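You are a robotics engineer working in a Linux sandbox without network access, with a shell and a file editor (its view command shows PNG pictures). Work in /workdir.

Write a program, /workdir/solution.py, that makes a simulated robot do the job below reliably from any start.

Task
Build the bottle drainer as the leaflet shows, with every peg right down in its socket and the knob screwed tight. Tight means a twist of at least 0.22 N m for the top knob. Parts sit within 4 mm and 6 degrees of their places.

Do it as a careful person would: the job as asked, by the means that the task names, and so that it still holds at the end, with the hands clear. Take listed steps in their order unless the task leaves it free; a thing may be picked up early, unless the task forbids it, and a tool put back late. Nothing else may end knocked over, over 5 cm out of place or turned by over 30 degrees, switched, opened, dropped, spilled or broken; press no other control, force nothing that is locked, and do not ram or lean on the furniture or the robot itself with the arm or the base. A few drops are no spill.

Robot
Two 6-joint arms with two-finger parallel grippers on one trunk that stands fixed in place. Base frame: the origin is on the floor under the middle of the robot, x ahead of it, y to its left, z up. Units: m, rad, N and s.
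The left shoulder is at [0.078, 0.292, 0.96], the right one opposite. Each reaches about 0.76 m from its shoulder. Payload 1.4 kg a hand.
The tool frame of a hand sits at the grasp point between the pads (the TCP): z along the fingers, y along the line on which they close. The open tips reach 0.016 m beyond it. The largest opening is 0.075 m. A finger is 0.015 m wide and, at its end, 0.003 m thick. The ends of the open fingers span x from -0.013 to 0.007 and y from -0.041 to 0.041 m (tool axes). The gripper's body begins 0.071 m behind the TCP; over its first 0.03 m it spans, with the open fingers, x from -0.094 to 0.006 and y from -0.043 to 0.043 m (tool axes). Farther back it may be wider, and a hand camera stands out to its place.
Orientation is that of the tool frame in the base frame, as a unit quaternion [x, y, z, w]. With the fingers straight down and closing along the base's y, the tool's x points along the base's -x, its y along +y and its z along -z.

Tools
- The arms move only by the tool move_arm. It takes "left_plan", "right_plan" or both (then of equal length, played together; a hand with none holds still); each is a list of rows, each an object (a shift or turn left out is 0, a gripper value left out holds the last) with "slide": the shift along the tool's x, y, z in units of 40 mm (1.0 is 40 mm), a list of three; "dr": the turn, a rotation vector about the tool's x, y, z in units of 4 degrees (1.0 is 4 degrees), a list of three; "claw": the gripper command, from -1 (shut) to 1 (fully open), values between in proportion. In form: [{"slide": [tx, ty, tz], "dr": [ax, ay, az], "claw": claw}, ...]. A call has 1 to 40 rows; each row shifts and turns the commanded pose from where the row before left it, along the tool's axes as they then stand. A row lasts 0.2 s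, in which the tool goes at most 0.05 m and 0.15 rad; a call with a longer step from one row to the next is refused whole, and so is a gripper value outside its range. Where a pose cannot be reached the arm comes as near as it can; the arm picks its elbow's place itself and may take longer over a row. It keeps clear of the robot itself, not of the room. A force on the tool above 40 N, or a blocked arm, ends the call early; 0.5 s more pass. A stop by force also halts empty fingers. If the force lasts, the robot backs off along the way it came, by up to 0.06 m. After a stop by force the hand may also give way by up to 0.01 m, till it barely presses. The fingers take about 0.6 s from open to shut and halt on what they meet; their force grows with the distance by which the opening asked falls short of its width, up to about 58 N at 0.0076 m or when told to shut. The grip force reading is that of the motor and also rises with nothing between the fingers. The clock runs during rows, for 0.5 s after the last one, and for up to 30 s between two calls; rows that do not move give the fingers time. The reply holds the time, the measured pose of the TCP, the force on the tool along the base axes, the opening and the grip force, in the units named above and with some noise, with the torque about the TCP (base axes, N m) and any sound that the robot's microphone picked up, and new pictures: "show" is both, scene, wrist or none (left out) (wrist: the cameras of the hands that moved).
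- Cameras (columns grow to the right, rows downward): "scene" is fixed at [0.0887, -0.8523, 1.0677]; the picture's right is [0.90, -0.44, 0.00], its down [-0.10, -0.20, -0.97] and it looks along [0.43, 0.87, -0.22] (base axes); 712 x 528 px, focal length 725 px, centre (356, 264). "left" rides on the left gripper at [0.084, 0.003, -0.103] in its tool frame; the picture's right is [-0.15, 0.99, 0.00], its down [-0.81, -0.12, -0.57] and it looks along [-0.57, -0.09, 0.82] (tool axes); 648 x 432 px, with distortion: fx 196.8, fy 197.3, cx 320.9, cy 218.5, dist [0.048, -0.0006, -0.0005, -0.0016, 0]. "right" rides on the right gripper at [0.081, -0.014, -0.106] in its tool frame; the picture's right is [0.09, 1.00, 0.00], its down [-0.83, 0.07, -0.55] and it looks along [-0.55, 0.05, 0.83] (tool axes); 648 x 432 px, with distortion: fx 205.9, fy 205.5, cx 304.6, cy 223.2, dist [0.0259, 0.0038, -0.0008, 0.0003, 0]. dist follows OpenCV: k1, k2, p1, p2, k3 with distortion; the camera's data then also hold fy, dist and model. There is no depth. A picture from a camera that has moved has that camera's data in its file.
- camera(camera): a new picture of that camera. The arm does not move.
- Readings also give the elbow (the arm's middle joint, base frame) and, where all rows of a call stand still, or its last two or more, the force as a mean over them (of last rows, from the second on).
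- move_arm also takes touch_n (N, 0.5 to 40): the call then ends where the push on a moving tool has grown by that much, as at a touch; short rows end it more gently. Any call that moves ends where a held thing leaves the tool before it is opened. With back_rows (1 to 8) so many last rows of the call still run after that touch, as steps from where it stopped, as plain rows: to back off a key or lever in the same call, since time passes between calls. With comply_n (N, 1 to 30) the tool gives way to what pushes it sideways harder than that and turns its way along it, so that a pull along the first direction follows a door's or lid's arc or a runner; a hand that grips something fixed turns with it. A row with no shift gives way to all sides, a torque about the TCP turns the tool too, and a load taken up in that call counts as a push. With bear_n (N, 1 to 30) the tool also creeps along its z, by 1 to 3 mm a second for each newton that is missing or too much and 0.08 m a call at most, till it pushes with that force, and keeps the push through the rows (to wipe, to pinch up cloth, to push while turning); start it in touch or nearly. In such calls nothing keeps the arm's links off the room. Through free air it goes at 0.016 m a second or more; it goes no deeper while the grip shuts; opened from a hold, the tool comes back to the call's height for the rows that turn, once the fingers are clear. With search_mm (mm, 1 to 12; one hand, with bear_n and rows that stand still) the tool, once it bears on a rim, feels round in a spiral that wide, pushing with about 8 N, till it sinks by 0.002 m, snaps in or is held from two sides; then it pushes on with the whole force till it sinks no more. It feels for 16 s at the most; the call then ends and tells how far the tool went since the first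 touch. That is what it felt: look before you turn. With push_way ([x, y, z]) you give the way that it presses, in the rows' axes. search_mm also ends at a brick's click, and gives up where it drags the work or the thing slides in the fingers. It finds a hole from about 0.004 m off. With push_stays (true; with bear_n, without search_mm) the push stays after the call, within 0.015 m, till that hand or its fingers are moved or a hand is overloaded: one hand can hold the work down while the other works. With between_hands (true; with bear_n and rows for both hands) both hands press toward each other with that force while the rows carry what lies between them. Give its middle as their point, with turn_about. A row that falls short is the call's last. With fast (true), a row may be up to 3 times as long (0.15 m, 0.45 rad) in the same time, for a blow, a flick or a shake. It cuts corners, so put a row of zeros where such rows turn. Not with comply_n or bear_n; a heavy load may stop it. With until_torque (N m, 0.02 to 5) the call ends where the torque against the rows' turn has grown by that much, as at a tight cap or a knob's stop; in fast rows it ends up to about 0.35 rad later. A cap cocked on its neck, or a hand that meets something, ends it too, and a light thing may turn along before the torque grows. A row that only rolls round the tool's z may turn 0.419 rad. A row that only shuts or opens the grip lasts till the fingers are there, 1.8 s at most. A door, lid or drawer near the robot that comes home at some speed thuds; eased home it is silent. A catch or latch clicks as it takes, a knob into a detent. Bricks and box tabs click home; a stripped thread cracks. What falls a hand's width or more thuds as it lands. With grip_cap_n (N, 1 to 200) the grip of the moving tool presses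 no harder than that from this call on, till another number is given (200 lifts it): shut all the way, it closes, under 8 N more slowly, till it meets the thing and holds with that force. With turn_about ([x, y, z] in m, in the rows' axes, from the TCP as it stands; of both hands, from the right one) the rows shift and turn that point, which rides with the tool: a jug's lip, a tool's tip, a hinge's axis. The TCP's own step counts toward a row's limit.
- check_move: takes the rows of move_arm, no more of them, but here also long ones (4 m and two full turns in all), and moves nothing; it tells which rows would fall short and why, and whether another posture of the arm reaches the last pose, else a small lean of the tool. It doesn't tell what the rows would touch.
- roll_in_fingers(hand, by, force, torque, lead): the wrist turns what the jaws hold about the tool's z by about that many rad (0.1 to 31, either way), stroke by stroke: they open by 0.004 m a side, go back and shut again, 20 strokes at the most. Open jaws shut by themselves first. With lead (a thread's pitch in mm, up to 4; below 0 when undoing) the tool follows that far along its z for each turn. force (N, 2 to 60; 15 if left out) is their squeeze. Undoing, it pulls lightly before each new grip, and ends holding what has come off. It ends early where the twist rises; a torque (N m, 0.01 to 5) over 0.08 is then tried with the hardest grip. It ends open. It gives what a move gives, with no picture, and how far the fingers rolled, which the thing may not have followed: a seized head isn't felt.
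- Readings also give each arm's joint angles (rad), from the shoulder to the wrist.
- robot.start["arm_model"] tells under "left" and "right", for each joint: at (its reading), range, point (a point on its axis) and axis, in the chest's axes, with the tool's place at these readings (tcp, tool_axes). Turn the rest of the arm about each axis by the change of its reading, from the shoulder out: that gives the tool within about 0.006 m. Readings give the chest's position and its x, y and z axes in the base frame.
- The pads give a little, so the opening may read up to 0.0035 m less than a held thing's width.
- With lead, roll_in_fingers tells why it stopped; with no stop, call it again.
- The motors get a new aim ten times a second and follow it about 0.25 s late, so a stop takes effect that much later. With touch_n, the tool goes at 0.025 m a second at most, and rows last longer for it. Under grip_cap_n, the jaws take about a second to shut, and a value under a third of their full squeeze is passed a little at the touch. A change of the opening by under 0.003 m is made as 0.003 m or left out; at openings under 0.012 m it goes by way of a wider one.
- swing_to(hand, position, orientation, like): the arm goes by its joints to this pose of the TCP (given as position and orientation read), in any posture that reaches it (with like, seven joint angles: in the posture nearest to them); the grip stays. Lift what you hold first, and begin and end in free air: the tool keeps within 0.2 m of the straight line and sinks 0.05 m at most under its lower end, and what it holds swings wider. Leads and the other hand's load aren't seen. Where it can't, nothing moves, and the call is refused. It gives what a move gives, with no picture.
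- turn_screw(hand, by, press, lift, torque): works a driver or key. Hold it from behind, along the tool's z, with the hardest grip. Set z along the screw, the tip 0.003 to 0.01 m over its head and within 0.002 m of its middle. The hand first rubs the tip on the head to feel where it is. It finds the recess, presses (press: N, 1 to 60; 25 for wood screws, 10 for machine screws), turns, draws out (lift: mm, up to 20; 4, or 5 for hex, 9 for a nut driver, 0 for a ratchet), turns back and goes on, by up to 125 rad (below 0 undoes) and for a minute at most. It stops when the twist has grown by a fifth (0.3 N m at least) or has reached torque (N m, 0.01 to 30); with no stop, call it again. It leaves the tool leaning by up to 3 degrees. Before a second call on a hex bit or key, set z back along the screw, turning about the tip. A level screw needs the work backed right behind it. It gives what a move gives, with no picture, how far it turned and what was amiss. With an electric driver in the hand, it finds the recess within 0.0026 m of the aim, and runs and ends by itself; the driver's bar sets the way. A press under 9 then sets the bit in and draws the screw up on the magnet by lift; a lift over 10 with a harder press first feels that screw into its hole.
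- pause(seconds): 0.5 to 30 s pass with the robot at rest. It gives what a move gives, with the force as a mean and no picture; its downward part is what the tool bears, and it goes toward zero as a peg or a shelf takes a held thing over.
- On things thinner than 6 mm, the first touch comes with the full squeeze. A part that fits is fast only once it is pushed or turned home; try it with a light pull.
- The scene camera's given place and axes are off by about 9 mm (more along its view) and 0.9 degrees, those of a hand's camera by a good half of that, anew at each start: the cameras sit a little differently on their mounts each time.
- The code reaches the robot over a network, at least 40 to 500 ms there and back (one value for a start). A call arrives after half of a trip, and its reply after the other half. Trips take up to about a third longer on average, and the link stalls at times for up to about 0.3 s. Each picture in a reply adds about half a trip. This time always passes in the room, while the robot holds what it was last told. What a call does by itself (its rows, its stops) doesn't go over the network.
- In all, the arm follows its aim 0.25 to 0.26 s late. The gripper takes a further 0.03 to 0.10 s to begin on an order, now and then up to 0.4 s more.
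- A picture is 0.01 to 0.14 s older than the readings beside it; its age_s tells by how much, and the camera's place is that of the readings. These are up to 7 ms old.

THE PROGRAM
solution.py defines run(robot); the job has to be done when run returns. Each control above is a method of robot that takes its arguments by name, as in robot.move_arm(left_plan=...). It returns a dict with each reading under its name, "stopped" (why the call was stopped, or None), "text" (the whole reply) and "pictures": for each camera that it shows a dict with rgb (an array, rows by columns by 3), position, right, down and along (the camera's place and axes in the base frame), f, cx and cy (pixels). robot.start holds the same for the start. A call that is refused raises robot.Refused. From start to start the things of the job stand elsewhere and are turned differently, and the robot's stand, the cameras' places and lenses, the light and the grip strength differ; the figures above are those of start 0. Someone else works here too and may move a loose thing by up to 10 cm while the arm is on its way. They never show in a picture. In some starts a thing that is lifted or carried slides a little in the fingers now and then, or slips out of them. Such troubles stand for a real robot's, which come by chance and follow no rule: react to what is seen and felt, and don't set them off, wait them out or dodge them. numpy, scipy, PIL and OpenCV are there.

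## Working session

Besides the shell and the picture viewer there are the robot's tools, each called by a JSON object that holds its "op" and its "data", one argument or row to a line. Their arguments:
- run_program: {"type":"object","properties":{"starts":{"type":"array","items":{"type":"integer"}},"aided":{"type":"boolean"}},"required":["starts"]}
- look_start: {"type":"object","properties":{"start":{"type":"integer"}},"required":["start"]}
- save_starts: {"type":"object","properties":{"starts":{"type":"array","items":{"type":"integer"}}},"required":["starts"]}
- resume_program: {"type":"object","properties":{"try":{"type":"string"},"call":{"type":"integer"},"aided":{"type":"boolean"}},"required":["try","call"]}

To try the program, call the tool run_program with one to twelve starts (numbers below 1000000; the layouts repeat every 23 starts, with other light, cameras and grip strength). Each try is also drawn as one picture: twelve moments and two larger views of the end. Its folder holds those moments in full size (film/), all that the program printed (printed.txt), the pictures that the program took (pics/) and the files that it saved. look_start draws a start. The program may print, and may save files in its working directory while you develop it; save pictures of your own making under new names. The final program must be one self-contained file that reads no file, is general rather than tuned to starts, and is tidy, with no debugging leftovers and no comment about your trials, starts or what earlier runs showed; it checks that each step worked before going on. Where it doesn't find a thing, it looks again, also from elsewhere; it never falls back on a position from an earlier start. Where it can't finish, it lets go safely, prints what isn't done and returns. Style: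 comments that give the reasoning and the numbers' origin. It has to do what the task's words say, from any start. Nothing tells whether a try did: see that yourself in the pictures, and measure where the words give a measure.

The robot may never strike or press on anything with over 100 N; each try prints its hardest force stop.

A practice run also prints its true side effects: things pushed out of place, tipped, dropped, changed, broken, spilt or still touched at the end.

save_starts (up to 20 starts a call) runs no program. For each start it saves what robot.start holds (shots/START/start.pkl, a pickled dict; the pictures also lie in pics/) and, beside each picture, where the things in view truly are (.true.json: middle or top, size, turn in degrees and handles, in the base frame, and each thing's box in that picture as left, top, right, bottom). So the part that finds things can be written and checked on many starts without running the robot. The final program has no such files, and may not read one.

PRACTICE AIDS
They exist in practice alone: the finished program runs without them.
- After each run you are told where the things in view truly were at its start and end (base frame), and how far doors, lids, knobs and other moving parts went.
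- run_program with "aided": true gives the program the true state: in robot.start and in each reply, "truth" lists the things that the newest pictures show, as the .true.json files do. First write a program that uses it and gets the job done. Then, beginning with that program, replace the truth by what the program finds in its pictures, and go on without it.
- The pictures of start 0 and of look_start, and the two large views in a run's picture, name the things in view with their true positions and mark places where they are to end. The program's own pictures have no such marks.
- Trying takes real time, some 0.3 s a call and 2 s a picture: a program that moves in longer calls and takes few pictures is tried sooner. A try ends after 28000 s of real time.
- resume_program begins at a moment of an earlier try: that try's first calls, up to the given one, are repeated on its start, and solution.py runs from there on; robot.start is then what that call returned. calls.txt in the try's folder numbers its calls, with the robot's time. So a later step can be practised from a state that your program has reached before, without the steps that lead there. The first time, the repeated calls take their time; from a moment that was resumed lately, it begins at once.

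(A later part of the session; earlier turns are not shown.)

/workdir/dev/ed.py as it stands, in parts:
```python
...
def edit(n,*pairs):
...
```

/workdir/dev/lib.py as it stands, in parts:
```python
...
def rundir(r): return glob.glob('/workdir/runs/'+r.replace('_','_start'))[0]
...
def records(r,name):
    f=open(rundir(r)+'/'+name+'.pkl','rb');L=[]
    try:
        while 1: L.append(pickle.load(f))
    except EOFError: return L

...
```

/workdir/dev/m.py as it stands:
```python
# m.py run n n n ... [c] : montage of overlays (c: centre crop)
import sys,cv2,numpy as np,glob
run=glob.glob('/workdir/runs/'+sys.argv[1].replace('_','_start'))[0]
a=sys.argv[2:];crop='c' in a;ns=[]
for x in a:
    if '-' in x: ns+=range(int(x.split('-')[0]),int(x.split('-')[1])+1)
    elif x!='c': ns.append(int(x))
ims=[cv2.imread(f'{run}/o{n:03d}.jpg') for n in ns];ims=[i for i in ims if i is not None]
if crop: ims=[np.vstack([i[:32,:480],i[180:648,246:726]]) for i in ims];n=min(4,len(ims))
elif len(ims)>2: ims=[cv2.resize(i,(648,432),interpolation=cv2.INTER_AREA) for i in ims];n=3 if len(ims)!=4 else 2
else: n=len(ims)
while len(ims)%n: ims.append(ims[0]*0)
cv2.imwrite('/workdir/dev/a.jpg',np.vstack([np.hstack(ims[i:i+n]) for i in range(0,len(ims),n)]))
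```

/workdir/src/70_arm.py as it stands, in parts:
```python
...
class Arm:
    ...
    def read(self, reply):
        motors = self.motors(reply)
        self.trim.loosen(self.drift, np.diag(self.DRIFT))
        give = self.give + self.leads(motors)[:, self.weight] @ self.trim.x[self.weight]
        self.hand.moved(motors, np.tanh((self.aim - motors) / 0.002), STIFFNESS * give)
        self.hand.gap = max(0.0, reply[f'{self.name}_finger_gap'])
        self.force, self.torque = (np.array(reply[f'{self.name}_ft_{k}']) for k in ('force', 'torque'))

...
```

```bash
cd /workdir; cat src/88_turn.py src/90_main.py; ps aux | grep t32 | head
```

```text
# ---------------------------------------------------------------- turning the knob and the dish
# The hand can't point straight down at the post's height, so it can't turn the knob by its wrist
# alone: the whole hand swings round the post instead.

STROKE = 120 * DEG      # about the most that an arm can swing round the post
STILL = np.zeros(3)
TIGHT = 0.5             # N m: the 0.22 asked for, and twice the 0.13 that the joints' friction can feign
SWAY = 20 * MM          # how far the dish is slid to and fro while it is turned
NEAREST = 0.46          # with its middle no nearer than this x, the dish is clear of the table's edge


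class Turner(Fitter):
    """Screws the knob, and turns or shifts the whole drainer to bring a seat within easy reach."""

    def arc(self, T, spin, move=STILL, steps=None):
        """The poses of something that goes round the post by spin while the post shifts by move."""
        k = np.linspace(0, 1, steps or 2 + int(abs(spin) / 0.11 + norm(move) / 0.005))
        foot = shift(self.dish.pose()[:3, 3])
        about = foot @ hinge(2, k * spin) @ inv(foot)
        about[:, :3, 3] += k[:, None] * move
        return about @ T[..., None, :, :]

    def plan_swing(self, handle, spin, move=STILL):
        """The arm and the grip on the handle that suit a swing best, and the share of it that they manage."""
        grips, plans = self.grips(handle.name)[0], []
        for arm in self.arms:
            taking = self.taking(arm, handle) + 0.3 * self.parked(arm)
            space = Space(self.scene, arm, self.opening(handle.name), self.scene.group(self.dish), alone=True)
            for share in (1, 0.75, 0.5, 0.3):
                poses = self.arc(rigid(handle.pose()) @ grips, share * spin, share * move, 5)
                cost = taking + space.cost(np.concatenate([LIFTS[-1] @ poses[:, :, -1:], poses], axis=2))
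                plans.append((cost.min() - 4 * np.log(share), arm, grips.reshape(-1, 4, 4)[cost.argmin()], share))
        cost, arm, grip, share = min(plans, key=lambda plan: plan[0])
        log(1, '   swing plan', handle.name, round(spin / DEG), move, arm.name, round(cost, 1), share, round(np.arccos(-grip[2, 2]) / DEG))
        if np.isinf(cost):
            raise Trouble(f"no hand can swing the {handle.name}")
        return arm, grip, share

    def let_go(self, arm, handle, spins, moved=True):
        """Opens the fingers after a swing, and finds by which of these angles the dish has turned."""
        arm.jaws(self.opening(handle.name))
        view, yaw = arm.view(), heading(self.dish.in_parent())
        self.dish.loosen(spread(3, 0, 0, 0))
        for hub in (self.scene.green, self.scene.red):
            if hub.parent is self.dish and moved:
                hub.loosen(spread(0.3, 0, 0.3, 2))      # the play on the hexagon
        self.scene.likeliest(view, self.dish, spins, lambda spin: self.dish.face(yaw + spin, 5 * DEG), 15)
        view = self.look(arm, view)
        log(1, '   turned', round(wrap(heading(self.dish.in_parent()) - yaw, 2 * np.pi) / DEG), self.dish.pose()[:2, 3])
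        compare(self)
        return view

    def swing(self, arm, spin, wrenches):
        """Swings a hand that grips the knob round the post."""
        try:
            arm.follow(self.arc(arm.hand.pose(), spin)[1:], wrenches=wrenches)
        finally:
            arm.way_out = LIFTS[-1] @ arm.hand.pose()
        log(1, '   swung', arm.force, arm.torque, arm.hand.gap)

    def dragged(self, arm, start):
        """How far a hand that grips the drainer has shifted the post since it had this pose."""
        post = np.r_[self.dish.pose()[:2, 3], start[2, 3]]
        return (apply(arm.hand.pose() @ inv(start), post) - post) * [1, 1, 0]

    def start_knob(self, arm, knob, seat):
        """Presses the knob on the stud and turns it; then tries with a light pull whether it has caught."""
        arm.slide(seat.hand(knob, -MM), MM, wrenches=seat.push(3))
        log(1, '   on stud', (seat.offset(knob) * 1e3).round(1), arm.force)
        self.swing(arm, -seat.sweep * 15 * DEG, seat.push(4))
        level = seat.offset(knob)[2]
        arm.slide(shift(8 * MM * EZ) @ arm.hand.pose(), 2 * MM)
        log(1, '   pulled', round((seat.offset(knob)[2] - level) * 1e3, 1), arm.force)
        if seat.offset(knob)[2] > level + 4 * MM:
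            raise Trouble('the knob has not caught the thread')

    def tighten(self, seat):
        """Screws the knob down stroke by stroke, till it is so tight that the dish turns along."""
        knob = seat.part
        arm, grip, share = self.plan_swing(knob, -STROKE)
        spin, levels = -share * STROKE, []
        self.grasp(arm, knob, grip)
        while True:
            start = arm.hand.pose()
            self.swing(arm, spin, seat.push(2))
            twist = arm.torque[2]
            knob.loosen(spread(0.1, 1, 0, 0))
            if twist > 0.25:
                self.dish.local = shift(self.dragged(arm, start)) @ self.dish.local
            self.let_go(arm, knob, np.linspace(0, spin, 13 if twist > 0.25 else 1), twist > 0.25)
            levels.append(seat.proud)
            log(1, '   knob', len(levels), round(seat.proud * 1e3, 1), twist)
            if twist > TIGHT:
                break
            # The thread takes it down by 1.25 mm a turn, through the 8 mm of the stud.
            if len(levels) * -spin > 10 * 2 * np.pi:
                raise Trouble('the knob does not get tight')
            arm.follow(self.arc(rigid(knob.pose()) @ grip, spin)[-2::-1], free=True)
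            arm.way_out = LIFTS[-1] @ arm.hand.pose()
            self.close_in(arm, knob, lambda lift: shift(lift * EZ) @ rigid(knob.pose()) @ grip)
        self.back_off(arm)
        if seat.proud > 3.5 * MM:
            raise Trouble('the knob is stuck above the red hub')

    def shove(self, handle, spin, move):
        """Turns the drainer clockwise, which keeps the knob tight, and shifts it.

        The heavy dish takes 0.75 N m to turn, and at 0.5 N m the post's hexagon pries the fingers
        open. While it slides it turns much more easily, so it is walked round, to and fro.
        """
        arm, grip, share = self.plan_swing(handle, spin, move)
        spin, move = share * spin, share * move
        sway = max(SWAY * Shape.ring(12), key=lambda m: self.room(m + move / 2) - 0.1 * m[0]) * (spin != 0)
        self.grasp(arm, handle, grip)
        stations = list(self.arc(arm.hand.pose(), spin, move, 2 + int(abs(spin) / (11 * DEG) + norm(move) / 0.02))[1:])
        lift, drag, gap = 0 if handle.name in MOUTHS else 7, 9, arm.hand.gap
        for step in range(2 * len(stations) + 4):
            start, target = arm.hand.pose(), shift(sway * (step % 2 == 0)) @ stations[0]
            way = unit((target - start)[:3, 3] * [1, 1, 0])
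            arm.slide(target, 5 * MM, wrenches=wrench(drag * way + lift * EZ, target[:3, 3], 0.4 * np.sign(spin) * EZ))
            turned = turn(rotvec(arm.hand.pose() @ inv(start)) * EZ)
            self.dish.local = shift(self.dragged(arm, start)) @ self.dish.local @ turned
            arm.way_out = LIFTS[-1] @ arm.hand.pose()
            # The arm gives by 3 mm for each newton of friction that wasn't allowed for.
            short = (target - arm.hand.pose())[:3, 3] @ way
            drag = np.clip(drag + 0.6 * short / (3 * MM), 3, 20)
            log(1, '   walk', len(stations), round(short * 1e3, 1), round(drag, 1), ((arm.hand.pose() - target)[:3, 3] * 1e3).round(1), arm.force, arm.torque[2], round((arm.hand.gap - gap) * 1e3, 1))
            if arm.hand.gap < gap + 0.9 * MM and short < 6 * MM:
                if len(stations) == 1 and (step % 2 or not spin):
                    break
                stations = stations[1:] or stations
        # Only the round knob can have slipped between the pads.
        slips = np.arange(0, -spin * (handle.name == 'knob') + DEG, 10 * DEG)
        self.let_go(arm, handle, slips)
        self.back_off(arm)

    def room(self, move):
        """The gap, up to 12 mm, that the dish would have to the things around it after a shift."""
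        solids = merge(t.shape.placed(t.pose()) for t in self.scene.known() if not t.rides_on(self.dish))
        rim = np.c_[RIM * Shape.ring(48) + 0.022 * EZ, np.full(48, 3 * MM)]
        return gaps(carry(shift(move) @ self.dish.pose(), rim), solids, 12 * MM).min()

    def free_moves(self):
        """The shifts of the dish, toward the robot or aside, for which there is room."""
        x, least = self.dish.pose()[0, 3], min(8 * MM, self.room(STILL))
        for way in Shape.ring(16)[4:13]:
            for move in way * np.arange(0.02, 0.15, 0.02)[:, None]:
                if x + move[0] < min(NEAREST, x - MM) or self.room(move) < least:
                    break
                yield move

    def better_place(self, things, seats, cost):
        """A turn (for pegs) or shift of the drainer after which the next part is much easier to fit, or None."""
        if things[0].name == 'peg':
            changes = [(-spin, STILL) for spin in np.arange(30, 360, 30) * DEG]
        else:
            changes = [(0.0, move) for move in self.free_moves()]
        here, merit = self.dish.local, []
        for spin, move in changes:
            self.dish.local = shift(move) @ here @ turn(spin * EZ)
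            costs = np.array([option.cost for option in self.options(things, seats)])
            merit.append(np.exp(-costs - 0.2 * abs(spin) - 12 * norm(move)).sum() * (costs.min() < cost - 1))
        self.dish.local = here
        log(1, '   better place', np.round(merit, 2))
        return changes[np.argmax(merit)] if any(merit) else None
# ---------------------------------------------------------------- the job

class Job(Turner):
    """Works through the leaflet's steps; each step goes on from whatever state a mishap has left."""

    def __init__(self, robot):
        super().__init__(robot)
        scene = self.scene
        self.stack = {part: Seat(part.name, self.dish, shift((BOSS + k * STACK) * EZ), POST - BOSS - k * STACK)
                      for k, part in enumerate([scene.green, scene.spacer, scene.red, scene.knob])}
        self.sockets = {hub: [Seat('peg', hub, T @ shift(-SOCKET * EZ), SOCKET) for T in MOUTHS[hub.name]]
                        for hub in (scene.green, scene.red)}
        self.spots = []     # places on the table from which parts were taken
        self.home = None    # where the dish is meant to stand

    def steps(self):
        def part(thing):
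            return [(f'fit the {thing.name}', lambda: self.fill([self.stack[thing]], 1))]

        def pegs(hub):
            return [(f'fit peg {n} in the {hub.name}', functools.partial(self.fill, self.sockets[hub], n))
                    for n in range(1, 7)] + [
                (f'look over the {hub.name}', lambda: self.inspect(hub)),
                (f'get every peg of the {hub.name} right down', lambda: self.fill(self.sockets[hub], 6))]

        scene = self.scene
        return [('raise the hands', self.wake), ('look over the table', self.survey), ('find the post', self.find_key),
                *part(scene.green), *pegs(scene.green), *part(scene.spacer), *part(scene.red), *part(scene.knob),
                ('screw the knob tight', lambda: self.tighten(self.stack[scene.knob])), *pegs(scene.red)]

    def held(self):
        return next(((arm, t) for arm in self.arms for t in self.scene.things if t.parent is arm.hand), None)

    def loose(self, name):
        return [t for t in self.scene.things if t.name == name and not t.rides_on(self.dish)]

    def in_the_way(self, pegs):
        """Those of the pegs that keep the hands from a part that comes later."""
        for part, seat in reversed(self.stack.items()):
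            if part.parent is self.table:
                (now,), (free,) = self.options([part], [seat], [self.dish]), self.options([part], [seat], [self.dish, *pegs])
                log(1, '   way', part.name, round(now.cost, 1), round(free.cost, 1))
                if now.cost > free.cost + 2:
                    space = Space(self.scene, free.arm, self.opening(part.name))
                    balls = space.spheres(free.arm.hand.solve(LIFTS @ rigid(part.pose()) @ free.grip))
                    return [p for p in pegs if gaps(balls, p.shape.placed(p.pose()), 0.03).min() < 12 * MM]
        return []

    def fetch(self, seats):
        """Takes a part for one of these seats, after turning or shifting the drainer if need be."""
        scene = self.scene
        for moves_left in range(4, -1, -1):
            self.seek([self.dish])
            self.seek(self.loose(seats[0].name))
            things = [t for t in self.loose(seats[0].name) if scene.located(t)]
            if seats[0].name == 'peg':
                things = self.in_the_way(things) or things
            options = self.options(things, seats)
            best = min(options, key=lambda option: option.cost)
            log(1, '   costs', [round(o.cost, 1) for o in options], best.arm and (best.arm.name, round(np.arccos(-best.grip[2, 2]) / DEG)))
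            change = moves_left and best.cost > 1.6 and self.better_place(things, seats, best.cost)
            if not change:
                break
            spin, move = change
            here = self.dish.pose()[:3, 3]
            if self.home is None or move.any() or norm(self.home - here) > 0.025:
                self.home = here + move
            handle = next(t for t in (scene.knob, scene.red, self.dish) if t.rides_on(self.dish))
            self.shove(handle, max(spin, -STROKE), (self.home - here) * [1, 1, 0])
        if np.isinf(best.cost):
            raise Trouble(f'no hand can bring the {things[0].name} to its seat')
        if best.thing.parent is self.table:
            self.spots.append(best.thing.in_parent())
        self.take(best.arm, best.thing, best.grip)
        self.lift(best.arm, best.thing)

    def easiest(self, arm, thing, seats):
        """Of these seats, the one to which a part is brought most easily as it is held; None if to none."""
        space = Space(self.scene, arm, self.opening(thing.name), [thing], alone=True)
        costs = [seat.costs(space, inv(thing.in_parent())[None])[0, ::seat.period].min() for seat in seats]
        return seats[np.argmin(costs)] if np.isfinite(costs).any() else None

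    def set_down(self):
        """Puts a held part back: a peg into a rack, anything else where a part has stood."""
        if not self.held():
            return
        arm, thing = self.held()
        if thing.name == 'peg':
            seats = [Seat('peg', rack, T, RACK_TOP - T[2, 3]) for rack in self.scene.racks for T in RACK_HOLES]
        else:
            seats = [Seat(thing.name, self.table, T, 0) for T in self.spots]
        seat = self.easiest(arm, thing, [seat for seat in seats if self.vacant(seat, thing)])
        if not seat:
            raise Trouble(f'there is no place to put the {thing.name} down')
        self.tries += 1
        self.enter(arm, thing, seat)
        self.lower(arm, thing, seat)
        self.release(arm, thing, seat)

    def vacant(self, seat, thing):
        solids = merge(t.shape.placed(t.pose()) for t in self.scene.known() if t not in (thing, seat.parent))
        return gaps(carry(seat.pose(0), thing.shape.balls), solids, 0.01).min() > 5 * MM

    def fill(self, seats, count):
        """Fits parts till so many of these seats are filled, and checks that each is right down."""
        while True:
            if not self.held():
                for seat in seats:
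                    self.settle(seat)
            free = [seat for seat in seats if not seat.part]
            if len(seats) - len(free) >= count:
                return
            if not self.held():
                self.fetch(free)
            arm, thing = self.held()
            if self.tries and thing.name not in MOUTHS:
                self.cross_check(arm, thing)
            self.tries += 1
            seat = self.easiest(arm, thing, free)
            if not seat or self.tries >= len(ASIDE):
                self.set_down()
                raise Trouble(f"the {thing.name} couldn't be fitted as it sat in the fingers")
            self.enter(arm, thing, seat)
            {'peg': self.press_home, 'knob': self.start_knob}.get(thing.name, self.lower)(arm, thing, seat)
            self.release(arm, thing, seat)

    def settle(self, seat):
        """Looks till one view shows a part right down or three show that it isn't; then takes hold of it again."""
        thing, heights = seat.part, []
        if not thing or seat.checked:
            return
        point = apply(thing.pose(), GRIPS[thing.name].height * EZ)
        for aside, arm in itertools.product((0, 40, -40), self.nearest(point)):
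            with contextlib.suppress(NoWay):
                height = self.gauge(self.look_at(arm, point, 0.18, 35 * DEG, aside * DEG), seat)
                heights += [] if np.isnan(height) else [height]
            if len(heights) == 3 or min(heights, default=1) < seat.allowed:
                break
        # Where the pictures can't tell, it counts that the part was felt to go in.
        seat.checked = len(heights) < 3 or min(heights) < seat.allowed
        if seat.checked:
            return
        if np.isinf(np.median(heights)):
            seat.part = None
            thing.fall()
            raise Trouble(f'the {thing.name} is not in its seat')
        (option,) = self.options([thing], [seat])
        if np.isinf(option.cost):
            raise Trouble(f'the {thing.name} is not right down, and no hand can get at it')
        self.take(option.arm, thing, option.grip, unit(thing.pose()[:3, 2]))
        seat.part, self.over = None, seat
        if thing.name == 'peg':     # pulling it out would lift a loose hub, so it is set straight and pushed again
            self.press_home(option.arm, thing, seat)
            self.release(option.arm, thing, seat)
        else:
            self.lift(option.arm, thing, 20 * MM - seat.offset(thing)[2])
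        raise Trouble(f'the {thing.name} was not right down')

    def inspect(self, hub):
        """Gauges all of a hub's pegs once more. One camera alone sees some of them end on, or not at all."""
        point, seats = apply(hub.pose(), 0.07 * EZ), self.sockets[hub]
        for arm in self.nearest(point):
            with contextlib.suppress(NoWay):
                view = seats and self.look_at(arm, point, 0.22, 35 * DEG)
                for seat in seats:
                    seat.checked = self.gauge(view, seat) < seat.allowed
            seats = [seat for seat in seats if not seat.checked]

    def recover(self):
        """Frees the hands after a mishap; a part that is still held stays held."""
        for arm in self.arms:
            thing = next((t for t in self.scene.things if t.parent is arm.hand), None)
            if thing and not self.holds(arm, thing):
                # Over a seat it may have dropped into it; the next looks will tell.
                (self.over.receive if norm(self.over.offset(thing)[:2]) < 8 * MM else Thing.fall)(thing)
                thing = None
                arm.bear(0)
            if not thing and arm.opening == 0:
                arm.jaws(min(OPEN, arm.hand.gap + SLACK))
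            self.back_off(arm)

    def persist(self, what, step, attempts=12):
        """Tries a step till it works."""
        for attempt in range(attempts):
            try:
                keep(self, '%03d' % DBG['calls'])
                self.recover()
                step()
                log(1, 'done', what, DBG['t'])
                return True
            except (Trouble, np.linalg.LinAlgError) as why:
                print(f'Trying to {what}: {why}.')
                log(1, 'TROUBLE', what, why, 'P', DBG['n'], 'c', DBG['calls'], '<'.join(f.name for f in traceback.extract_tb(why.__traceback__)[::-1]))
        return False

    def clear_away(self):
        for arm in self.arms:
            self.park(arm)


def run(robot):
    robot = Spy(robot)  # dev
    job = Job(robot)
    steps = job.steps()
    while steps and job.persist(*steps[0]):
        steps.pop(0)
    job.persist('put down what is held', job.set_down)
    job.persist('clear the hands away', job.clear_away)
    print('Not done: ' + '; '.join(what for what, _ in steps) if steps else 'The drainer is built.')
agent     8722  0.0  0.0   7696  3260 ?        S    02:57   0:00 timeout 3000 python t32.py 0
agent     8723  0.0  0.0   7696  3220 ?        S    02:57   0:00 timeout 3000 python t32.py 1
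agent     9207  0.0  0.0   4320  2640 ?        S    03:34   0:00 grep t32
```

```bash
cd /workdir/dev; cat t32.py; cat lib.py; cat t35.py; cat ed.py; cat build.py; cat dbg.py; cat x10.py
```

```text
exec(open('lib.py').read())
import os
FIRSTS=eval(os.environ.get('F','(2,4,7,9)'))
def load(r):
    c=state(r,'000') if glob.glob(rundir(r)+'/s_000*') else state(r,'end')
    if glob.glob(rundir(r)+'/taken.pkl'): P=records(r,'taken')[0]
    else: P=[[s[:2] for s in v['state']] for v in records(r,'views')[:10]]
    return c,[(View(picture(r,n+1),c.arms[n//5].camera),P[n]) for n in range(10)]
def judge(c,T):
    E=[];N=[]
    for t in T:
        n=NAMES.get(t['name'],t['name']);k=[x for x in c.scene.known() if x.name==n and c.scene.located(x)]
        if n not in SHAPES: continue
        N.append(n[:3]);E.append(min((x.pose()[:2,3]-t['centre'][:2] for x in k),key=norm) if k else np.array([1,1.]))
    X=np.array([t['centre'][:2] for t in T if NAMES.get(t['name'],t['name']) in SHAPES])@[1,1j];E=np.array(E)@[1,1j];A=np.c_[X*0+1,X];w=np.abs(E)<.04
    for _ in range(5):
        R=np.abs(E-A@np.linalg.lstsq(A*w[:,None],E*w,rcond=None)[0]);w=1/(1+R/.003)*(R<.04)
    return '%s%.0f'%(N[R.argmax()],R.max()*1e3)+('' if c.scene.located(c.scene.knob) else 'K')
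if __name__=='__main__':
  runs=[os.path.basename(d).replace('start','') for d in sorted(glob.glob('/workdir/runs/02[4567]_*'))]
  runs=runs[int(sys.argv[1])::2] if len(sys.argv[1])==1 else sys.argv[1:]
  for r in runs:
    c,taken=load(r);T=records(r,'calls')[0][1]['truth'];t=time.time();c.study(taken);out=[]
    for m,s in DBG['trials']: c.scene.restore(s);out.append('%d:%s'%(m,judge(c,T)))
    print(r,'%.0fs'%(time.time()-t),*out,flush=True)
import glob,sys,pickle,json,time
for f in sorted(glob.glob('/workdir/src/[0-9]*.py')): exec(compile(open(f).read(),f,'exec'))
from ld import *
np.set_printoptions(suppress=True,linewidth=200,precision=3)
def truth(s):
    th={}
    for s2 in (s%23,s%23+23):
      for f in glob.glob(f'/workdir/shots/{s2}/pics/000_*.true.json'):
        for t in json.load(open(f))['things']: th.setdefault((t['name'],tuple(np.round(t['centre'][:2],3))),t)
      if len(th)>=16: break
    return list(th.values())
def layout(s):
    T=truth(s);d=[t for t in T if 'dish' in t['name']][0];sc=(d['size'][0]+d['size'][2])/.435;zt=d['foot_top_z'][0]
    L={}
    for t in T:
        n={'drip dish':'dish','wooden spacer':'spacer','top knob':'knob'}.get(t['name'],t['name'])
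        if n in SHAPES: L[n]=pose(rot(EZ*t['yaw']*DEG),t['centre'][:2]+[zt])
    Q=np.array([t['centre'] for t in T if 'drainer peg' in t['name']])
    for sg in(1,-1):
        q=Q[Q[:,1]*sg>0][:,:2]
        u,s_,vt=np.linalg.svd(q-q.mean(0));L['rack%d'%sg]=pose(rot(EZ*np.arctan2(vt[1,1],vt[1,0])),[*q.mean(0),zt])
    return L,sc,zt
exec(open('/workdir/dev/dbg.py').read())
def truth(s):
    th={}
    for f in glob.glob(f'/workdir/shots/{s}/pics/000_*.true.json'):
        for t in json.load(open(f))['things']: th[(t['name'],tuple(t['centre']))]=t
    return list(th.values())
def rundir(r): return glob.glob('/workdir/runs/'+r.replace('_','_start'))[0]
def state(r,name): return loads(open(sorted(glob.glob(rundir(r)+f'/s_{name}*.bin'))[0],'rb').read())
def picture(r,n):
    f=sorted(glob.glob(rundir(r)+'/pics/*.png'),key=lambda f:int(f.split('/')[-1].split('_')[0]))[n+2];p=json.load(open(f[:-3]+'json'));p['rgb']=cv2.imread(f)[:,:,::-1];return p

def records(r,name):
    f=open(rundir(r)+'/'+name+'.pkl','rb');L=[]
    try:
        while 1: L.append(pickle.load(f))
    except EOFError: return L

class End(BaseException): pass
class Replay:
    "gives the recorded replies of a run from a call on (the run must have begun at call 0)"
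    class Refused(Exception): pass
    def __init__(s,r,call,last=10**6):
        s.r,s.C,s.i,s.last=r,records(r,'calls'),call,last;DBG.update(save=False,states=False,calls=call)
        DBG['shots']=sum(n=='camera' for n,_ in s.C[:call+1]);DBG['n']=DBG['shots']+10*(call>20)
    def __getattr__(s,n):
        def call(**kw):
            s.i+=1
            if s.i>=min(len(s.C),s.last) or s.C[s.i][0]!=n: raise End(s.i,n)
            x=dict(s.C[s.i][1]);DBG['calls']=s.i
            if x.get('truth'): DBG['truth']=x['truth']
            if n=='camera': DBG['shots']+=1;x['pictures']={kw['camera']:picture(s.r,DBG['shots'])}
            return x
        return call
def replay(r,call,last=10**6):
    c=state(r,'%03d'%call);R=Replay(r,call,last)
    for a in c.arms: a.robot=R
    return c
exec(open('lib.py').read())
DBG['level']=1
r=sys.argv[1];T=[x['truth'] for n,x in records(r,'calls') if x.get('truth')][-1]
print([(t['centre'],t.get('tilt')) for t in T if t.get('tilt',0)>40])
for grp in sys.argv[2:]:
    R=[];print('--',grp);grp,xy=grp.split(':');xy=np.array(eval(xy))
    for n in map(int,grp.split(',')):
        c=state(r,'v%d_'%n);S=c.scene;arm=[a for a in c.arms if a.name==records(r,'views')[n-1]['arm']][0]
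        v=View(picture(r,n),arm.camera);R.append(S.ridges(v));t=[p for p in S.pegs if not p.parent][0]
        t0=time.time()
        if len(R)>1: S.find_fallen(v,t,R,xy);print(round(time.time()-t0))
import glob
def edit(n,*pairs):
    p=glob.glob(f'/workdir/src/{n}*.py')[0] if n[0].isdigit() else '/workdir/dev/'+n;s=open(p).read()
    for a,b in zip(pairs[::2],pairs[1::2]):
        if isinstance(a,tuple):
            i=s.index(a[0]);j=s.index(a[1],i+1) if a[1] else len(s);s=s[:i]+b+s[j:]
        else:
            assert s.count(a)==1,(s.count(a),a);s=s.replace(a,b)
    open(p,'w').write(s)
# build.py final | build.py dev [experiment.py] [state.bin]
import sys,glob,re,base64
src=''.join(open(f).read().rstrip('\n')+'\n\n\n' for f in sorted(glob.glob('/workdir/src/[0-9]*.py'))).rstrip('\n')+'\n'
if sys.argv[1]=='final':
    src=''.join(l for l in src.splitlines(True) if not re.match(r'\s*(log|trace|keep|compare)\(',l) and not l.rstrip().endswith('# dev'))
else:
    src+='\n\n'+open('/workdir/dev/dbg.py').read()
    if len(sys.argv)>3: src+='\nSTATE=base64.b64decode(%r)\n'%base64.b64encode(open(sys.argv[3],'rb').read())
    if len(sys.argv)>2: src+='\n\n'+open(sys.argv[2]).read()
compile(src,'solution.py','exec')
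open('/workdir/solution.py','w').write(src)
print(len(src.splitlines()),'lines')
# development only: printing and overlays
import pickle, time, sys, traceback, zlib, base64
np.set_printoptions(suppress=True, linewidth=200, precision=3)
DBG = dict(shots=0, level=0, n=0, calls=0, t=0, truth=[], file=None, save=True, states=True)
def log(level, *a):
    if DBG['file']: print(*a, file=DBG['file'], flush=True)
    if level <= DBG['level']: print(*a)
def overlay(scene, view, k=1.5, text=''):
    im = cv2.resize((255*(view.rgb/255.)**.8).astype(np.uint8), None, fx=k, fy=k, interpolation=cv2.INTER_CUBIC)
    if scene.known():
        o = Outline(view, scene.known(), scene.hiders(view))
        if len(o.px):
            tr = Fit.match(*view.edges_near(o.px, o.normal, o.dark, 2), np.zeros(len(o.px)), .9)[1]
            keep = np.diff(np.r_[0, np.cumsum(o.weight)//1]) > 0
            for p, t in zip(o.px[keep], tr[keep]):
                q = ((p+.5)*k-.5)*8
                cv2.circle(im, (int(q[0]), int(q[1])), 5, (0, 255, 255) if t > .35 else (255, 0, 255), -1, cv2.LINE_AA, 3)
    im = np.ascontiguousarray(im[::-1, ::-1])
    cv2.putText(im, str(text), (5, 25), 0, 0.7, (255, 255, 0), 2)
    return im
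class Pick(pickle.Pickler):
    def persistent_id(s, o):
        if isinstance(o, Spy): return 'robot'
        if isinstance(o, Shape):
            for k, v in [*SHAPES.items(), ('keyed', KEYED_DISH)]:
                if v is o: return 'shape:' + k
        if isinstance(o, type) and o.__module__ == Shape.__module__: return 'class:' + o.__name__
def dumps(o):
    import io; f = io.BytesIO(); Pick(f, 2).dump(o); return zlib.compress(f.getvalue(), 1)
def loads(b, robot=None):
    import io
    class Un(pickle.Unpickler):
        def persistent_load(s, i):
            if i == 'robot': return robot
            k, n = i.split(':')
            return globals()[n] if k == 'class' else {**SHAPES, 'keyed': KEYED_DISH}[n]
    return Un(io.BytesIO(zlib.decompress(b))).load()
def trace(crew, arm, view, T0):
    S = crew.scene; DBG['n'] += 1; E = inv(T0) @ arm.hand.pose()
    who = '<'.join(f.name for f in traceback.extract_stack()[-2:-6:-1] if f.name not in ('look', 'run', '<module>', '_run_code'))
    rep = ' '.join('%s%s %.2f/%d' % (t.name[:3], '!' * t.lost, S.support(view, t), S.tally(view, t)[1]) for t in S.things if t in view.report and (t.name != 'peg' or t.parent not in S.racks))
    log(1, 'P%d c%d t%.0f' % (DBG['n'], DBG['calls'], DBG['t']), arm.name, who, (E[:3, 3]*1e3).round(1), rep, 'z %.4f s %.3f' % (S.table.height, S.table.scale))
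    for t in S.things:
        if t.parent is arm.hand: log(1, '   in hand', (t.in_parent()[:3, 3]*1e3).round(1), t.in_parent()[:3, 2], 'x', (S.belief.x[t.at]*1e3).round(1), 'gap', arm.hand.gap)
    if DBG['save']:
        with open('views.pkl', 'ab') as f: pickle.dump(dict(n=DBG['n'], shot=view.shot, arm=arm.name, state=[(a.hand.motors, a.hand.drive, a.hand.gap) for a in crew.arms], T=view.camera.pose(), who=who), f)
        cv2.imwrite('o%03d.jpg' % DBG['n'], overlay(S, view, 1.5, '%d %s %s' % (DBG['n'], arm.name[0], who))[..., ::-1], [1, 85])
def keep(crew, name):
    if DBG['states']: open('s_%s_c%d.bin' % (name, DBG['calls']), 'wb').write(dumps(crew))
_view_init = View.__init__
def _init(s, picture, camera):
    _view_init(s, picture, camera); s.shot = DBG['shots']
View.__init__ = _init
class Spy:
    def __init__(s, robot):
        s.r = robot; s.start = robot.start; s.Refused = robot.Refused; DBG['file'] = open('dbg.txt', 'w'); DBG['truth'] = robot.start.get('truth', [])
        with open('calls.pkl', 'wb') as f: pickle.dump(('start', {**s.start, 'pictures': {c: {k: v for k, v in p.items() if k != 'rgb'} for c, p in (s.start.get('pictures') or {}).items()}}), f)
    def __getattr__(s, n):
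        def call(**kw):
            DBG['calls'] += 1
            r = getattr(s.r, n)(**kw); DBG['t'] = r.get('time', DBG['t'])
            if n != 'camera': DBG['last'] = r
            else: DBG['shots'] += 1
            with open('calls.pkl', 'ab') as f: pickle.dump((n, {**r, 'pictures': {c: {k: v for k, v in p.items() if k != 'rgb'} for c, p in (r.get('pictures') or {}).items()}}), f)
            if r.get('truth'): DBG['truth'] = r['truth']
            odd = [l for l in r['text'].split('\n') if l and not l.startswith(('time', 'left', 'right', 'chest', 'stops so far'))]
            if odd and n != 'camera': log(1, '   >>', n, DBG['calls'], odd)
            return r
        return call
NAMES = {'drip dish': 'dish', 'wooden spacer': 'spacer', 'top knob': 'knob', 'drainer peg': 'peg', 'peg block': 'rack'}
def compare(crew, level=1):
    out = []
    for t in DBG['truth']:
        n = NAMES.get(t['name'], t['name']); c = [x for x in crew.scene.known() if x.name == n]
        if not c: continue
        mid = lambda x: apply(x.pose(), EZ * {'peg': .0575, 'dish': .1015, 'knob': .017, 'rack': .014}.get(n, .0275))
        x = min(c, key=lambda x: norm(mid(x) - t['centre']))
        if n == 'peg' and x.parent in crew.scene.racks and norm(mid(x) - t['centre']) < .012: continue
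        out.append('%s %s' % (n[:3], ((mid(x) - t['centre']) * 1e3).round(1)) + (' %.1f' % wrap(np.arctan2(*x.pose()[1::-1, 0]) / DEG - t.get('yaw', 0), 60) if n in ('dish', *MOUTHS) else ''))
    log(level, '   vs truth', '; '.join(out))
def run(robot):
    c=loads(STATE,Spy(robot));S=c.scene
    def drop(arm,t):
        log(1,'DROP',t.name,t.middle);arm.jaws(arm.hand.gap+5*MM);arm.bear(0);t.fall();arm.way_out=LIFTS[-1]@arm.hand.pose();c.back_off(arm)
    for k,how in enumerate(('lift','lift','mid','seat','lift','spacer','knob')):
      try:
        free=[s for s in c.sockets[S.green] if not s.part]
        if how in ('spacer','knob'):
            t=getattr(S,how);(o,)=c.options([t],[c.stack[t]])
            if not o.arm: continue
            c.take(o.arm,t,o.grip);c.lift(o.arm,t);drop(o.arm,t);continue
        things=[t for t in c.loose('peg') if t.parent is S.racks[k%2]]
        o=min(c.options(things,free),key=lambda o:o.cost);c.take(o.arm,o.thing,o.grip);c.lift(o.arm,o.thing)
        if how!='lift':
            arm,thing,seat=o.arm,o.thing,o.seat
            space = Space(c.scene, arm, c.opening(thing.name), [thing], alone=True)
            way=WAYS[seat.costs(space, inv(thing.in_parent())[None])[0].argmin()]-WAYS[0]
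            path=Space(S,arm).route(arm.hand.solve(seat.hand(thing,30*MM,way)))
            arm.play(path[:len(path)//3] if how=='mid' else path)
        drop(o.arm,o.thing)
      except Trouble as e: log(0,'trouble',e);c.recover()
    keep(c,'dropped')
    for t in S.things:
        if t.fell_at is not None:
            p=np.r_[t.fell_at[:2],c.table.height]
            for aside in (0,40):
                with contextlib.suppress(Trouble): c.look_at(c.nearest(p)[0],p,0.26,20*DEG,aside*DEG);keep(c,'v%d'%DBG['shots'])
```

```bash
cd /workdir/dev; pkill -f t32.py; ls ../runs/028_start24/pics | head -5; ls ../runs/026_start24/pics | head -9; python - <<'E'
from ed import *
edit('lib.py',"""f=sorted(glob.glob(rundir(r)+'/pics/*.png'),key=lambda f:int(f.split('/')[-1].split('_')[0]))[n+2]""","""F=sorted(glob.glob(rundir(r)+'/pics/*.png'),key=lambda f:int(f.split('/')[-1].split('_')[0]));f=F[n+2 if any('scene' in f for f in F[:3]) else n-1]""")
edit('80','FIRSTS','(2, 4, 7, 9)')
E
OMP_NUM_THREADS=1 timeout 500 python t35.py 028_24 33,34,35,36:.48,-.167 27,28,29,30,31:.587,.132
```

```text
108_left.json
108_left.png
110_left.json
110_left.png
113_left.json
000_left.json
000_left.png
000_right.json
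000_right.png
000_scene.json
000_scene.png
009_left.json
009_left.png
012_left.json
[([0.587, 0.135, 0.744], 70), ([0.487, -0.273, 0.725], 90)]
-- 33,34,35,36:.48,-.167
   fallen 2 1.99 [ 0.49  -0.274  0.724] [-0.944 -0.331  0.009]
   fallen fit 0.96 79 [ 0.49  -0.274  0.724] [-0.978 -0.33  -0.015]
1
   fallen 3 2.9 [ 0.483 -0.276  0.731] [-0.942 -0.331  0.046]
   fallen fit 0.97 94 [ 0.485 -0.275  0.73 ] [-0.977 -0.332 -0.007]
2
   fallen 4 3.61 [ 0.496 -0.269  0.731] [ 0.959  0.259 -0.116]
   fallen fit 0.81 62 [ 0.498 -0.271  0.729] [-0.976 -0.323  0.089]
3
-- 27,28,29,30,31:.587,.132
   fallen 2 1.82 [ 0.872 -0.077  0.802] [-0.662  0.749  0.029]
   fallen fit 0.38 26 [ 0.874 -0.075  0.804] [-0.737  0.714  0.103]
2
   fallen 3 1.84 [0.522 0.159 0.78 ] [ 0.907 -0.421  0.03 ]
   fallen fit 0.61 58 [0.523 0.153 0.781] [ 0.885 -0.53  -0.01 ]
3
   fallen 4 3.1 [0.49  0.169 0.812] [-0.005 -0.071 -0.997]
   fallen fit 0.64 83 [0.49  0.169 0.811] [0.043 0.005 1.031]
3
   fallen 5 3.81 [0.5   0.217 0.808] [ 0.05  -0.072 -0.996]
   fallen fit 0.6 77 [0.5   0.216 0.806] [0.014 0.003 1.032]
3
```

```bash
cd /workdir/dev; python m.py 028_24 27-32; python - <<'E'
exec(open('lib.py').read())
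T=[x['truth'] for n,x in records('028_24','calls') if x.get('truth')][-1]
for t in T: print(t['name'],t['centre'],t.get('tilt'))
E
```

```text
drip dish [0.518, -0.08, 0.823] 0
green hub [0.519, -0.08, 0.778] 0
red hub [0.708, 0.171, 0.747] 0
drainer peg [0.499, 0.217, 0.783] 0
drainer peg [0.587, 0.135, 0.744] 70
drainer peg [0.492, 0.171, 0.783] 0
drainer peg [0.539, 0.169, 0.783] 7
drainer peg [0.485, 0.126, 0.783] 0
drainer peg [0.536, 0.118, 0.783] 0
drainer peg [0.505, -0.33, 0.783] 1
drainer peg [0.459, -0.086, 0.809] 35
drainer peg [0.491, -0.375, 0.783] 0
drainer peg [0.54, -0.391, 0.783] 0
drainer peg [0.487, -0.273, 0.725] 90
drainer peg [0.525, -0.435, 0.783] 0
wooden spacer [0.695, 0.285, 0.747] 0
```

View /workdir/dev/a.jpg

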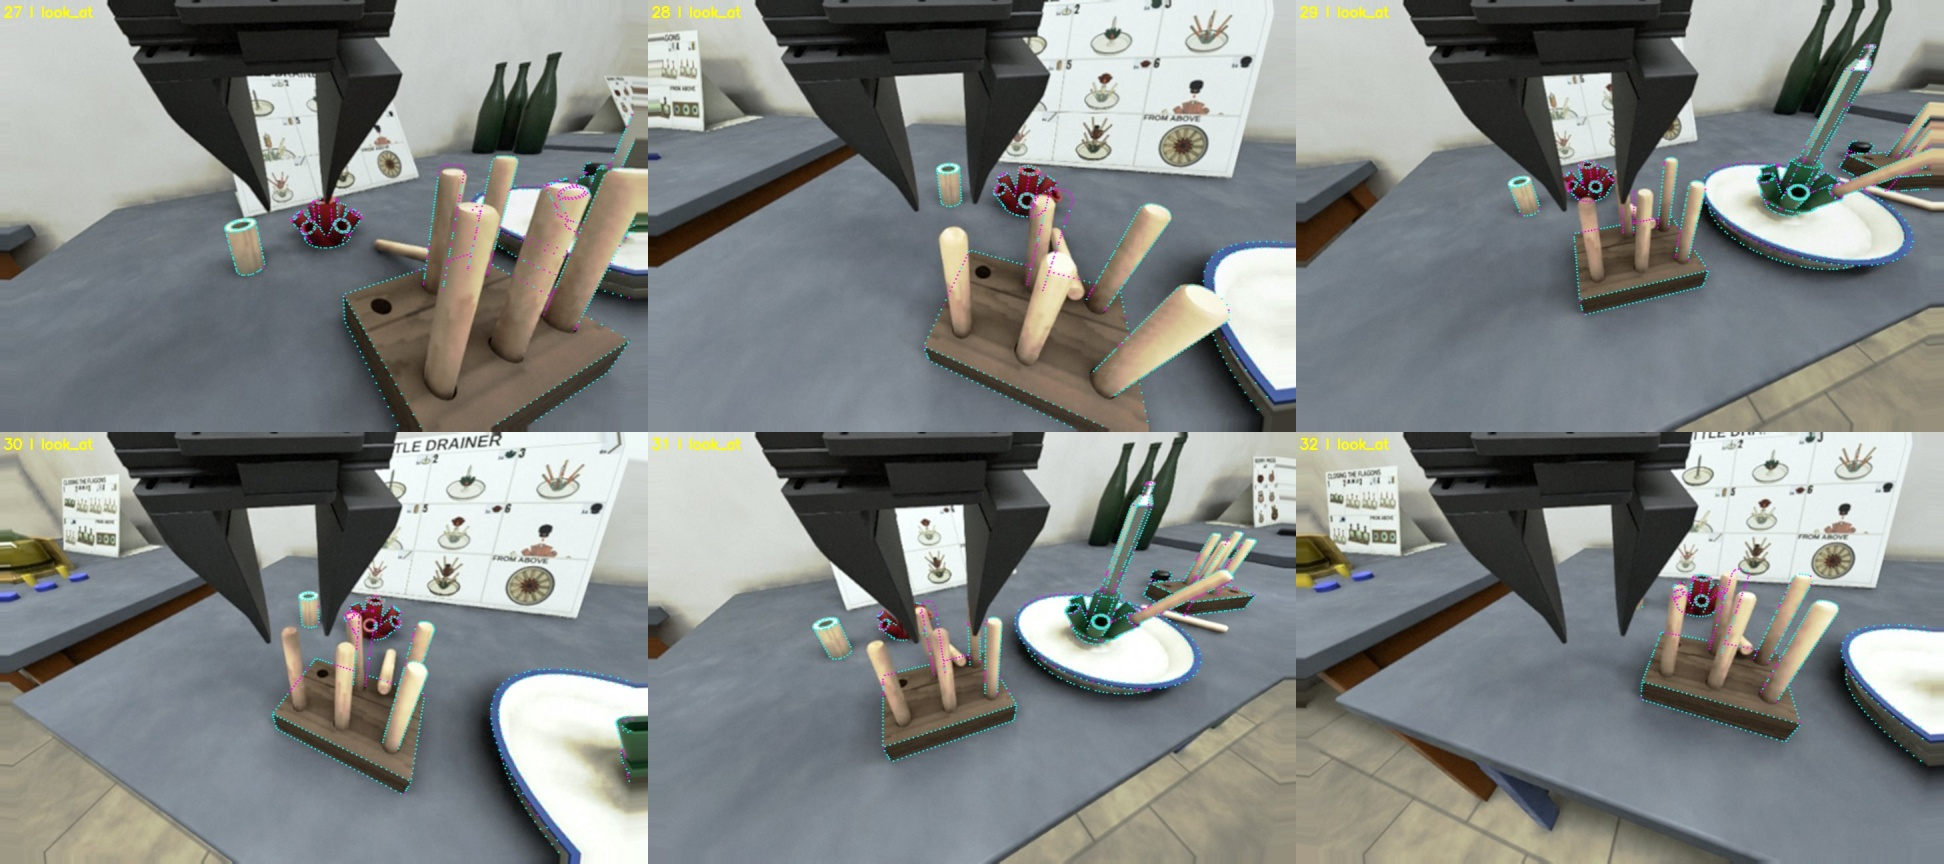

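```bash
cd /workdir/dev; cat t34.py; cat t31.py; OMP_NUM_THREADS=1 timeout 300 python t34.py 2>&1 | tail -40
```

```text
exec(open('lib.py').read())
PIT=np.r_[-110:-20:10,50:150:10]
def grips(name):
    poses = shift(99*MM * EZ) @ slant(WAYS, PIT[:,None] * DEG)
    poses[..., 3] -= 11*MM * poses[..., 2]
    return poses,np.zeros(poses.shape[:2])
print(PIT)
for r,st,hub in (('026_24','080','green'),('026_24','5','red'),('026_39','148','green'),('026_39','6','red')):
    c=state(r,st);S=c.scene;c.grips=grips;G=grips('')[0]
    hub=getattr(S,hub);seats=[s for s in c.sockets[hub] if not s.part];t=c.loose('peg')[0]
    racks=[Seat('peg', rack, T, RACK_TOP - T[2, 3]) for rack in S.racks for T in RACK_HOLES];racks=[s for s in racks if c.vacant(s,t)]
    for L in (seats,racks):
        print(r,len(L),np.min([s.costs(Space(S,a,c.opening('peg'),[t],alone=True),G[:,0]).min(1) for s in L for a in c.arms],0).round(1))
rng=np.random.default_rng(0)
for d in (.35,.42,.48,.54,.6):
  for yaw in (0,30,60,90):
    best=np.full(len(PIT),np.inf)
    for flip in (0,180):
        T=shift((.06+d,.3,.727))@turn((yaw+flip)*DEG*EZ)@turn(np.pi/2*EY)@shift(-.0575*EZ)
        P=T@G;q=c.arms[0].hand.solve(LIFTS@P[:,:,None]);ok=(leeway(q).min(-1)>.06)&(np.abs(P[...,2,1])<.3)&(P[...,2,2]<0)
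        best[ok.any(1)]=0
    print(d,yaw,PIT[best==0])
exec(open('lib.py').read())
c=state('026_42','028');S=c.scene;arm=c.arms[0];t=S.green
print(t.pose()[:3,3],S.table.scale,[r.pose()[:3,3] for r in S.racks],S.belief.x[arm.hand.offsets],heading(t.pose())/DEG)
GRIPS['green hub']=GRIPS['green hub']._replace(pitches=(0,50,85))
g,against=c.grips(t.name)
sp=Space(S,arm,c.opening(t.name),[t],alone=True)
P=LIFTS@rigid(t.pose())@g[:,:,None]
q=arm.hand.solve(P);ok=leeway(q).min(-1)>0
rows=[]
for i,j in zip(*np.nonzero(ok)):
    room=arm.hand.leeway(q[i,j]).min();cl=sp.clearance(q[i,j])
    rows.append((round(np.arccos(-g[i,j,2,2])/DEG),i%3,round(heading(-P[i,j,0])/DEG),round(room,2),(cl*1e3).round(),round(against[i,j],1)))
rows.sort(key=lambda r:-r[4].min())
for r in rows[:40]: print(*r)
[-110 -100  -90  -80  -70  -60  -50  -40  -30   50   60   70   80   90  100  110  120  130  140]
026_24 5 [inf inf inf inf 3.3 2.2 2.  1.4 0.8 0.1 0.1 0.1 0.1 0.1 0.3 1.4 inf inf inf]
026_24 2 [inf inf inf 2.1 1.1 1.  1.  1.  1.2 0.9 1.1 1.2 1.2 inf inf inf inf inf inf]
026_24 4 [inf inf inf inf 3.9 2.5 1.4 0.7 0.5 0.1 0.1 0.1 0.1 0.1 0.2 0.8 inf inf inf]
026_24 9 [inf inf inf 1.1 0.8 0.7 0.6 0.6 0.6 0.  0.  0.1 0.2 inf inf inf inf inf inf]
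026_39 3 [inf inf inf inf inf inf inf inf inf 0.4 0.1 0.2 0.5 3.6 3.3 2.2 inf inf inf]
026_39 4 [inf inf inf 1.  0.7 0.7 0.7 0.6 0.6 0.2 0.1 0.1 0.2 inf inf inf inf inf inf]
026_39 4 [inf inf inf inf inf 2.3 1.9 1.3 0.9 0.1 0.1 0.1 0.1 0.1 0.3 0.8 3.3 inf inf]
026_39 9 [inf inf inf 1.1 0.7 0.5 0.5 0.4 0.4 0.  0.  0.  0.2 inf inf inf inf inf inf]
0.35 0 [-110 -100  -90  -80  -70  -60  -50  -40   80   90  100  110  120  130  140]
0.35 30 [-110 -100  -90  -80  -70  -60  -50  -40  -30   70   80   90  100  110  120  130  140]
0.35 60 [-110 -100  -90  -80  -70  -60  -50  -40  -30   50   60   70   80   90  100  110  120  130  140]
0.35 90 [-110 -100  -90  -80  -70  -60  -50   50   60   70   80   90  100  110  120  130  140]
0.42 0 [-110 -100  -90  -80  -70  -60  -50  -40  -30   90  100  110  120  130  140]
0.42 30 [-110 -100  -90  -80  -70  -60  -50  -40  -30   80   90  100  110  120  130  140]
0.42 60 [-110 -100  -90  -80  -70  -60  -50  -40  -30   50   60   70   80   90  100  110  120  130  140]
0.42 90 [-110 -100  -90  -80  -70  -60  -50   50   60   70   80   90  100  110  120  130  140]
0.48 0 [-100  -90  -80  -70  -60  -50  -40  -30  100  110  120  130  140]
0.48 30 [-100  -90  -80  -70  -60  -50  -40  -30  100  110  120  130  140]
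0.48 60 [-110 -100  -90  -80  -70  -60  -50  -40  -30   50   60   70   80   90  100  110  120  130  140]
0.48 90 [-110 -100  -90  -80  -70  -60  -50   50   60   70   80   90  100  110  120  130  140]
0.54 0 [-80 -70 -60 -50 -40 -30 120 130 140]
0.54 30 [-90 -80 -70 -60 -50 -40 -30 110 120 130 140]
0.54 60 [-100  -90  -80  -70  -60  -50  -40  -30   50   60   70   80   90  100  110  120  130  140]
0.54 90 [-110 -100  -90  -80  -70  -60  -50   60   70   80   90  100  110  120  130  140]
0.6 0 [-70 -60 -50 -40 -30 130 140]
0.6 30 [-70 -60 -50 -40 -30 120 130 140]
0.6 60 [-80 -70 -60 -50 -40 -30  50  60  70  80  90 120 130 140]
0.6 90 []
```

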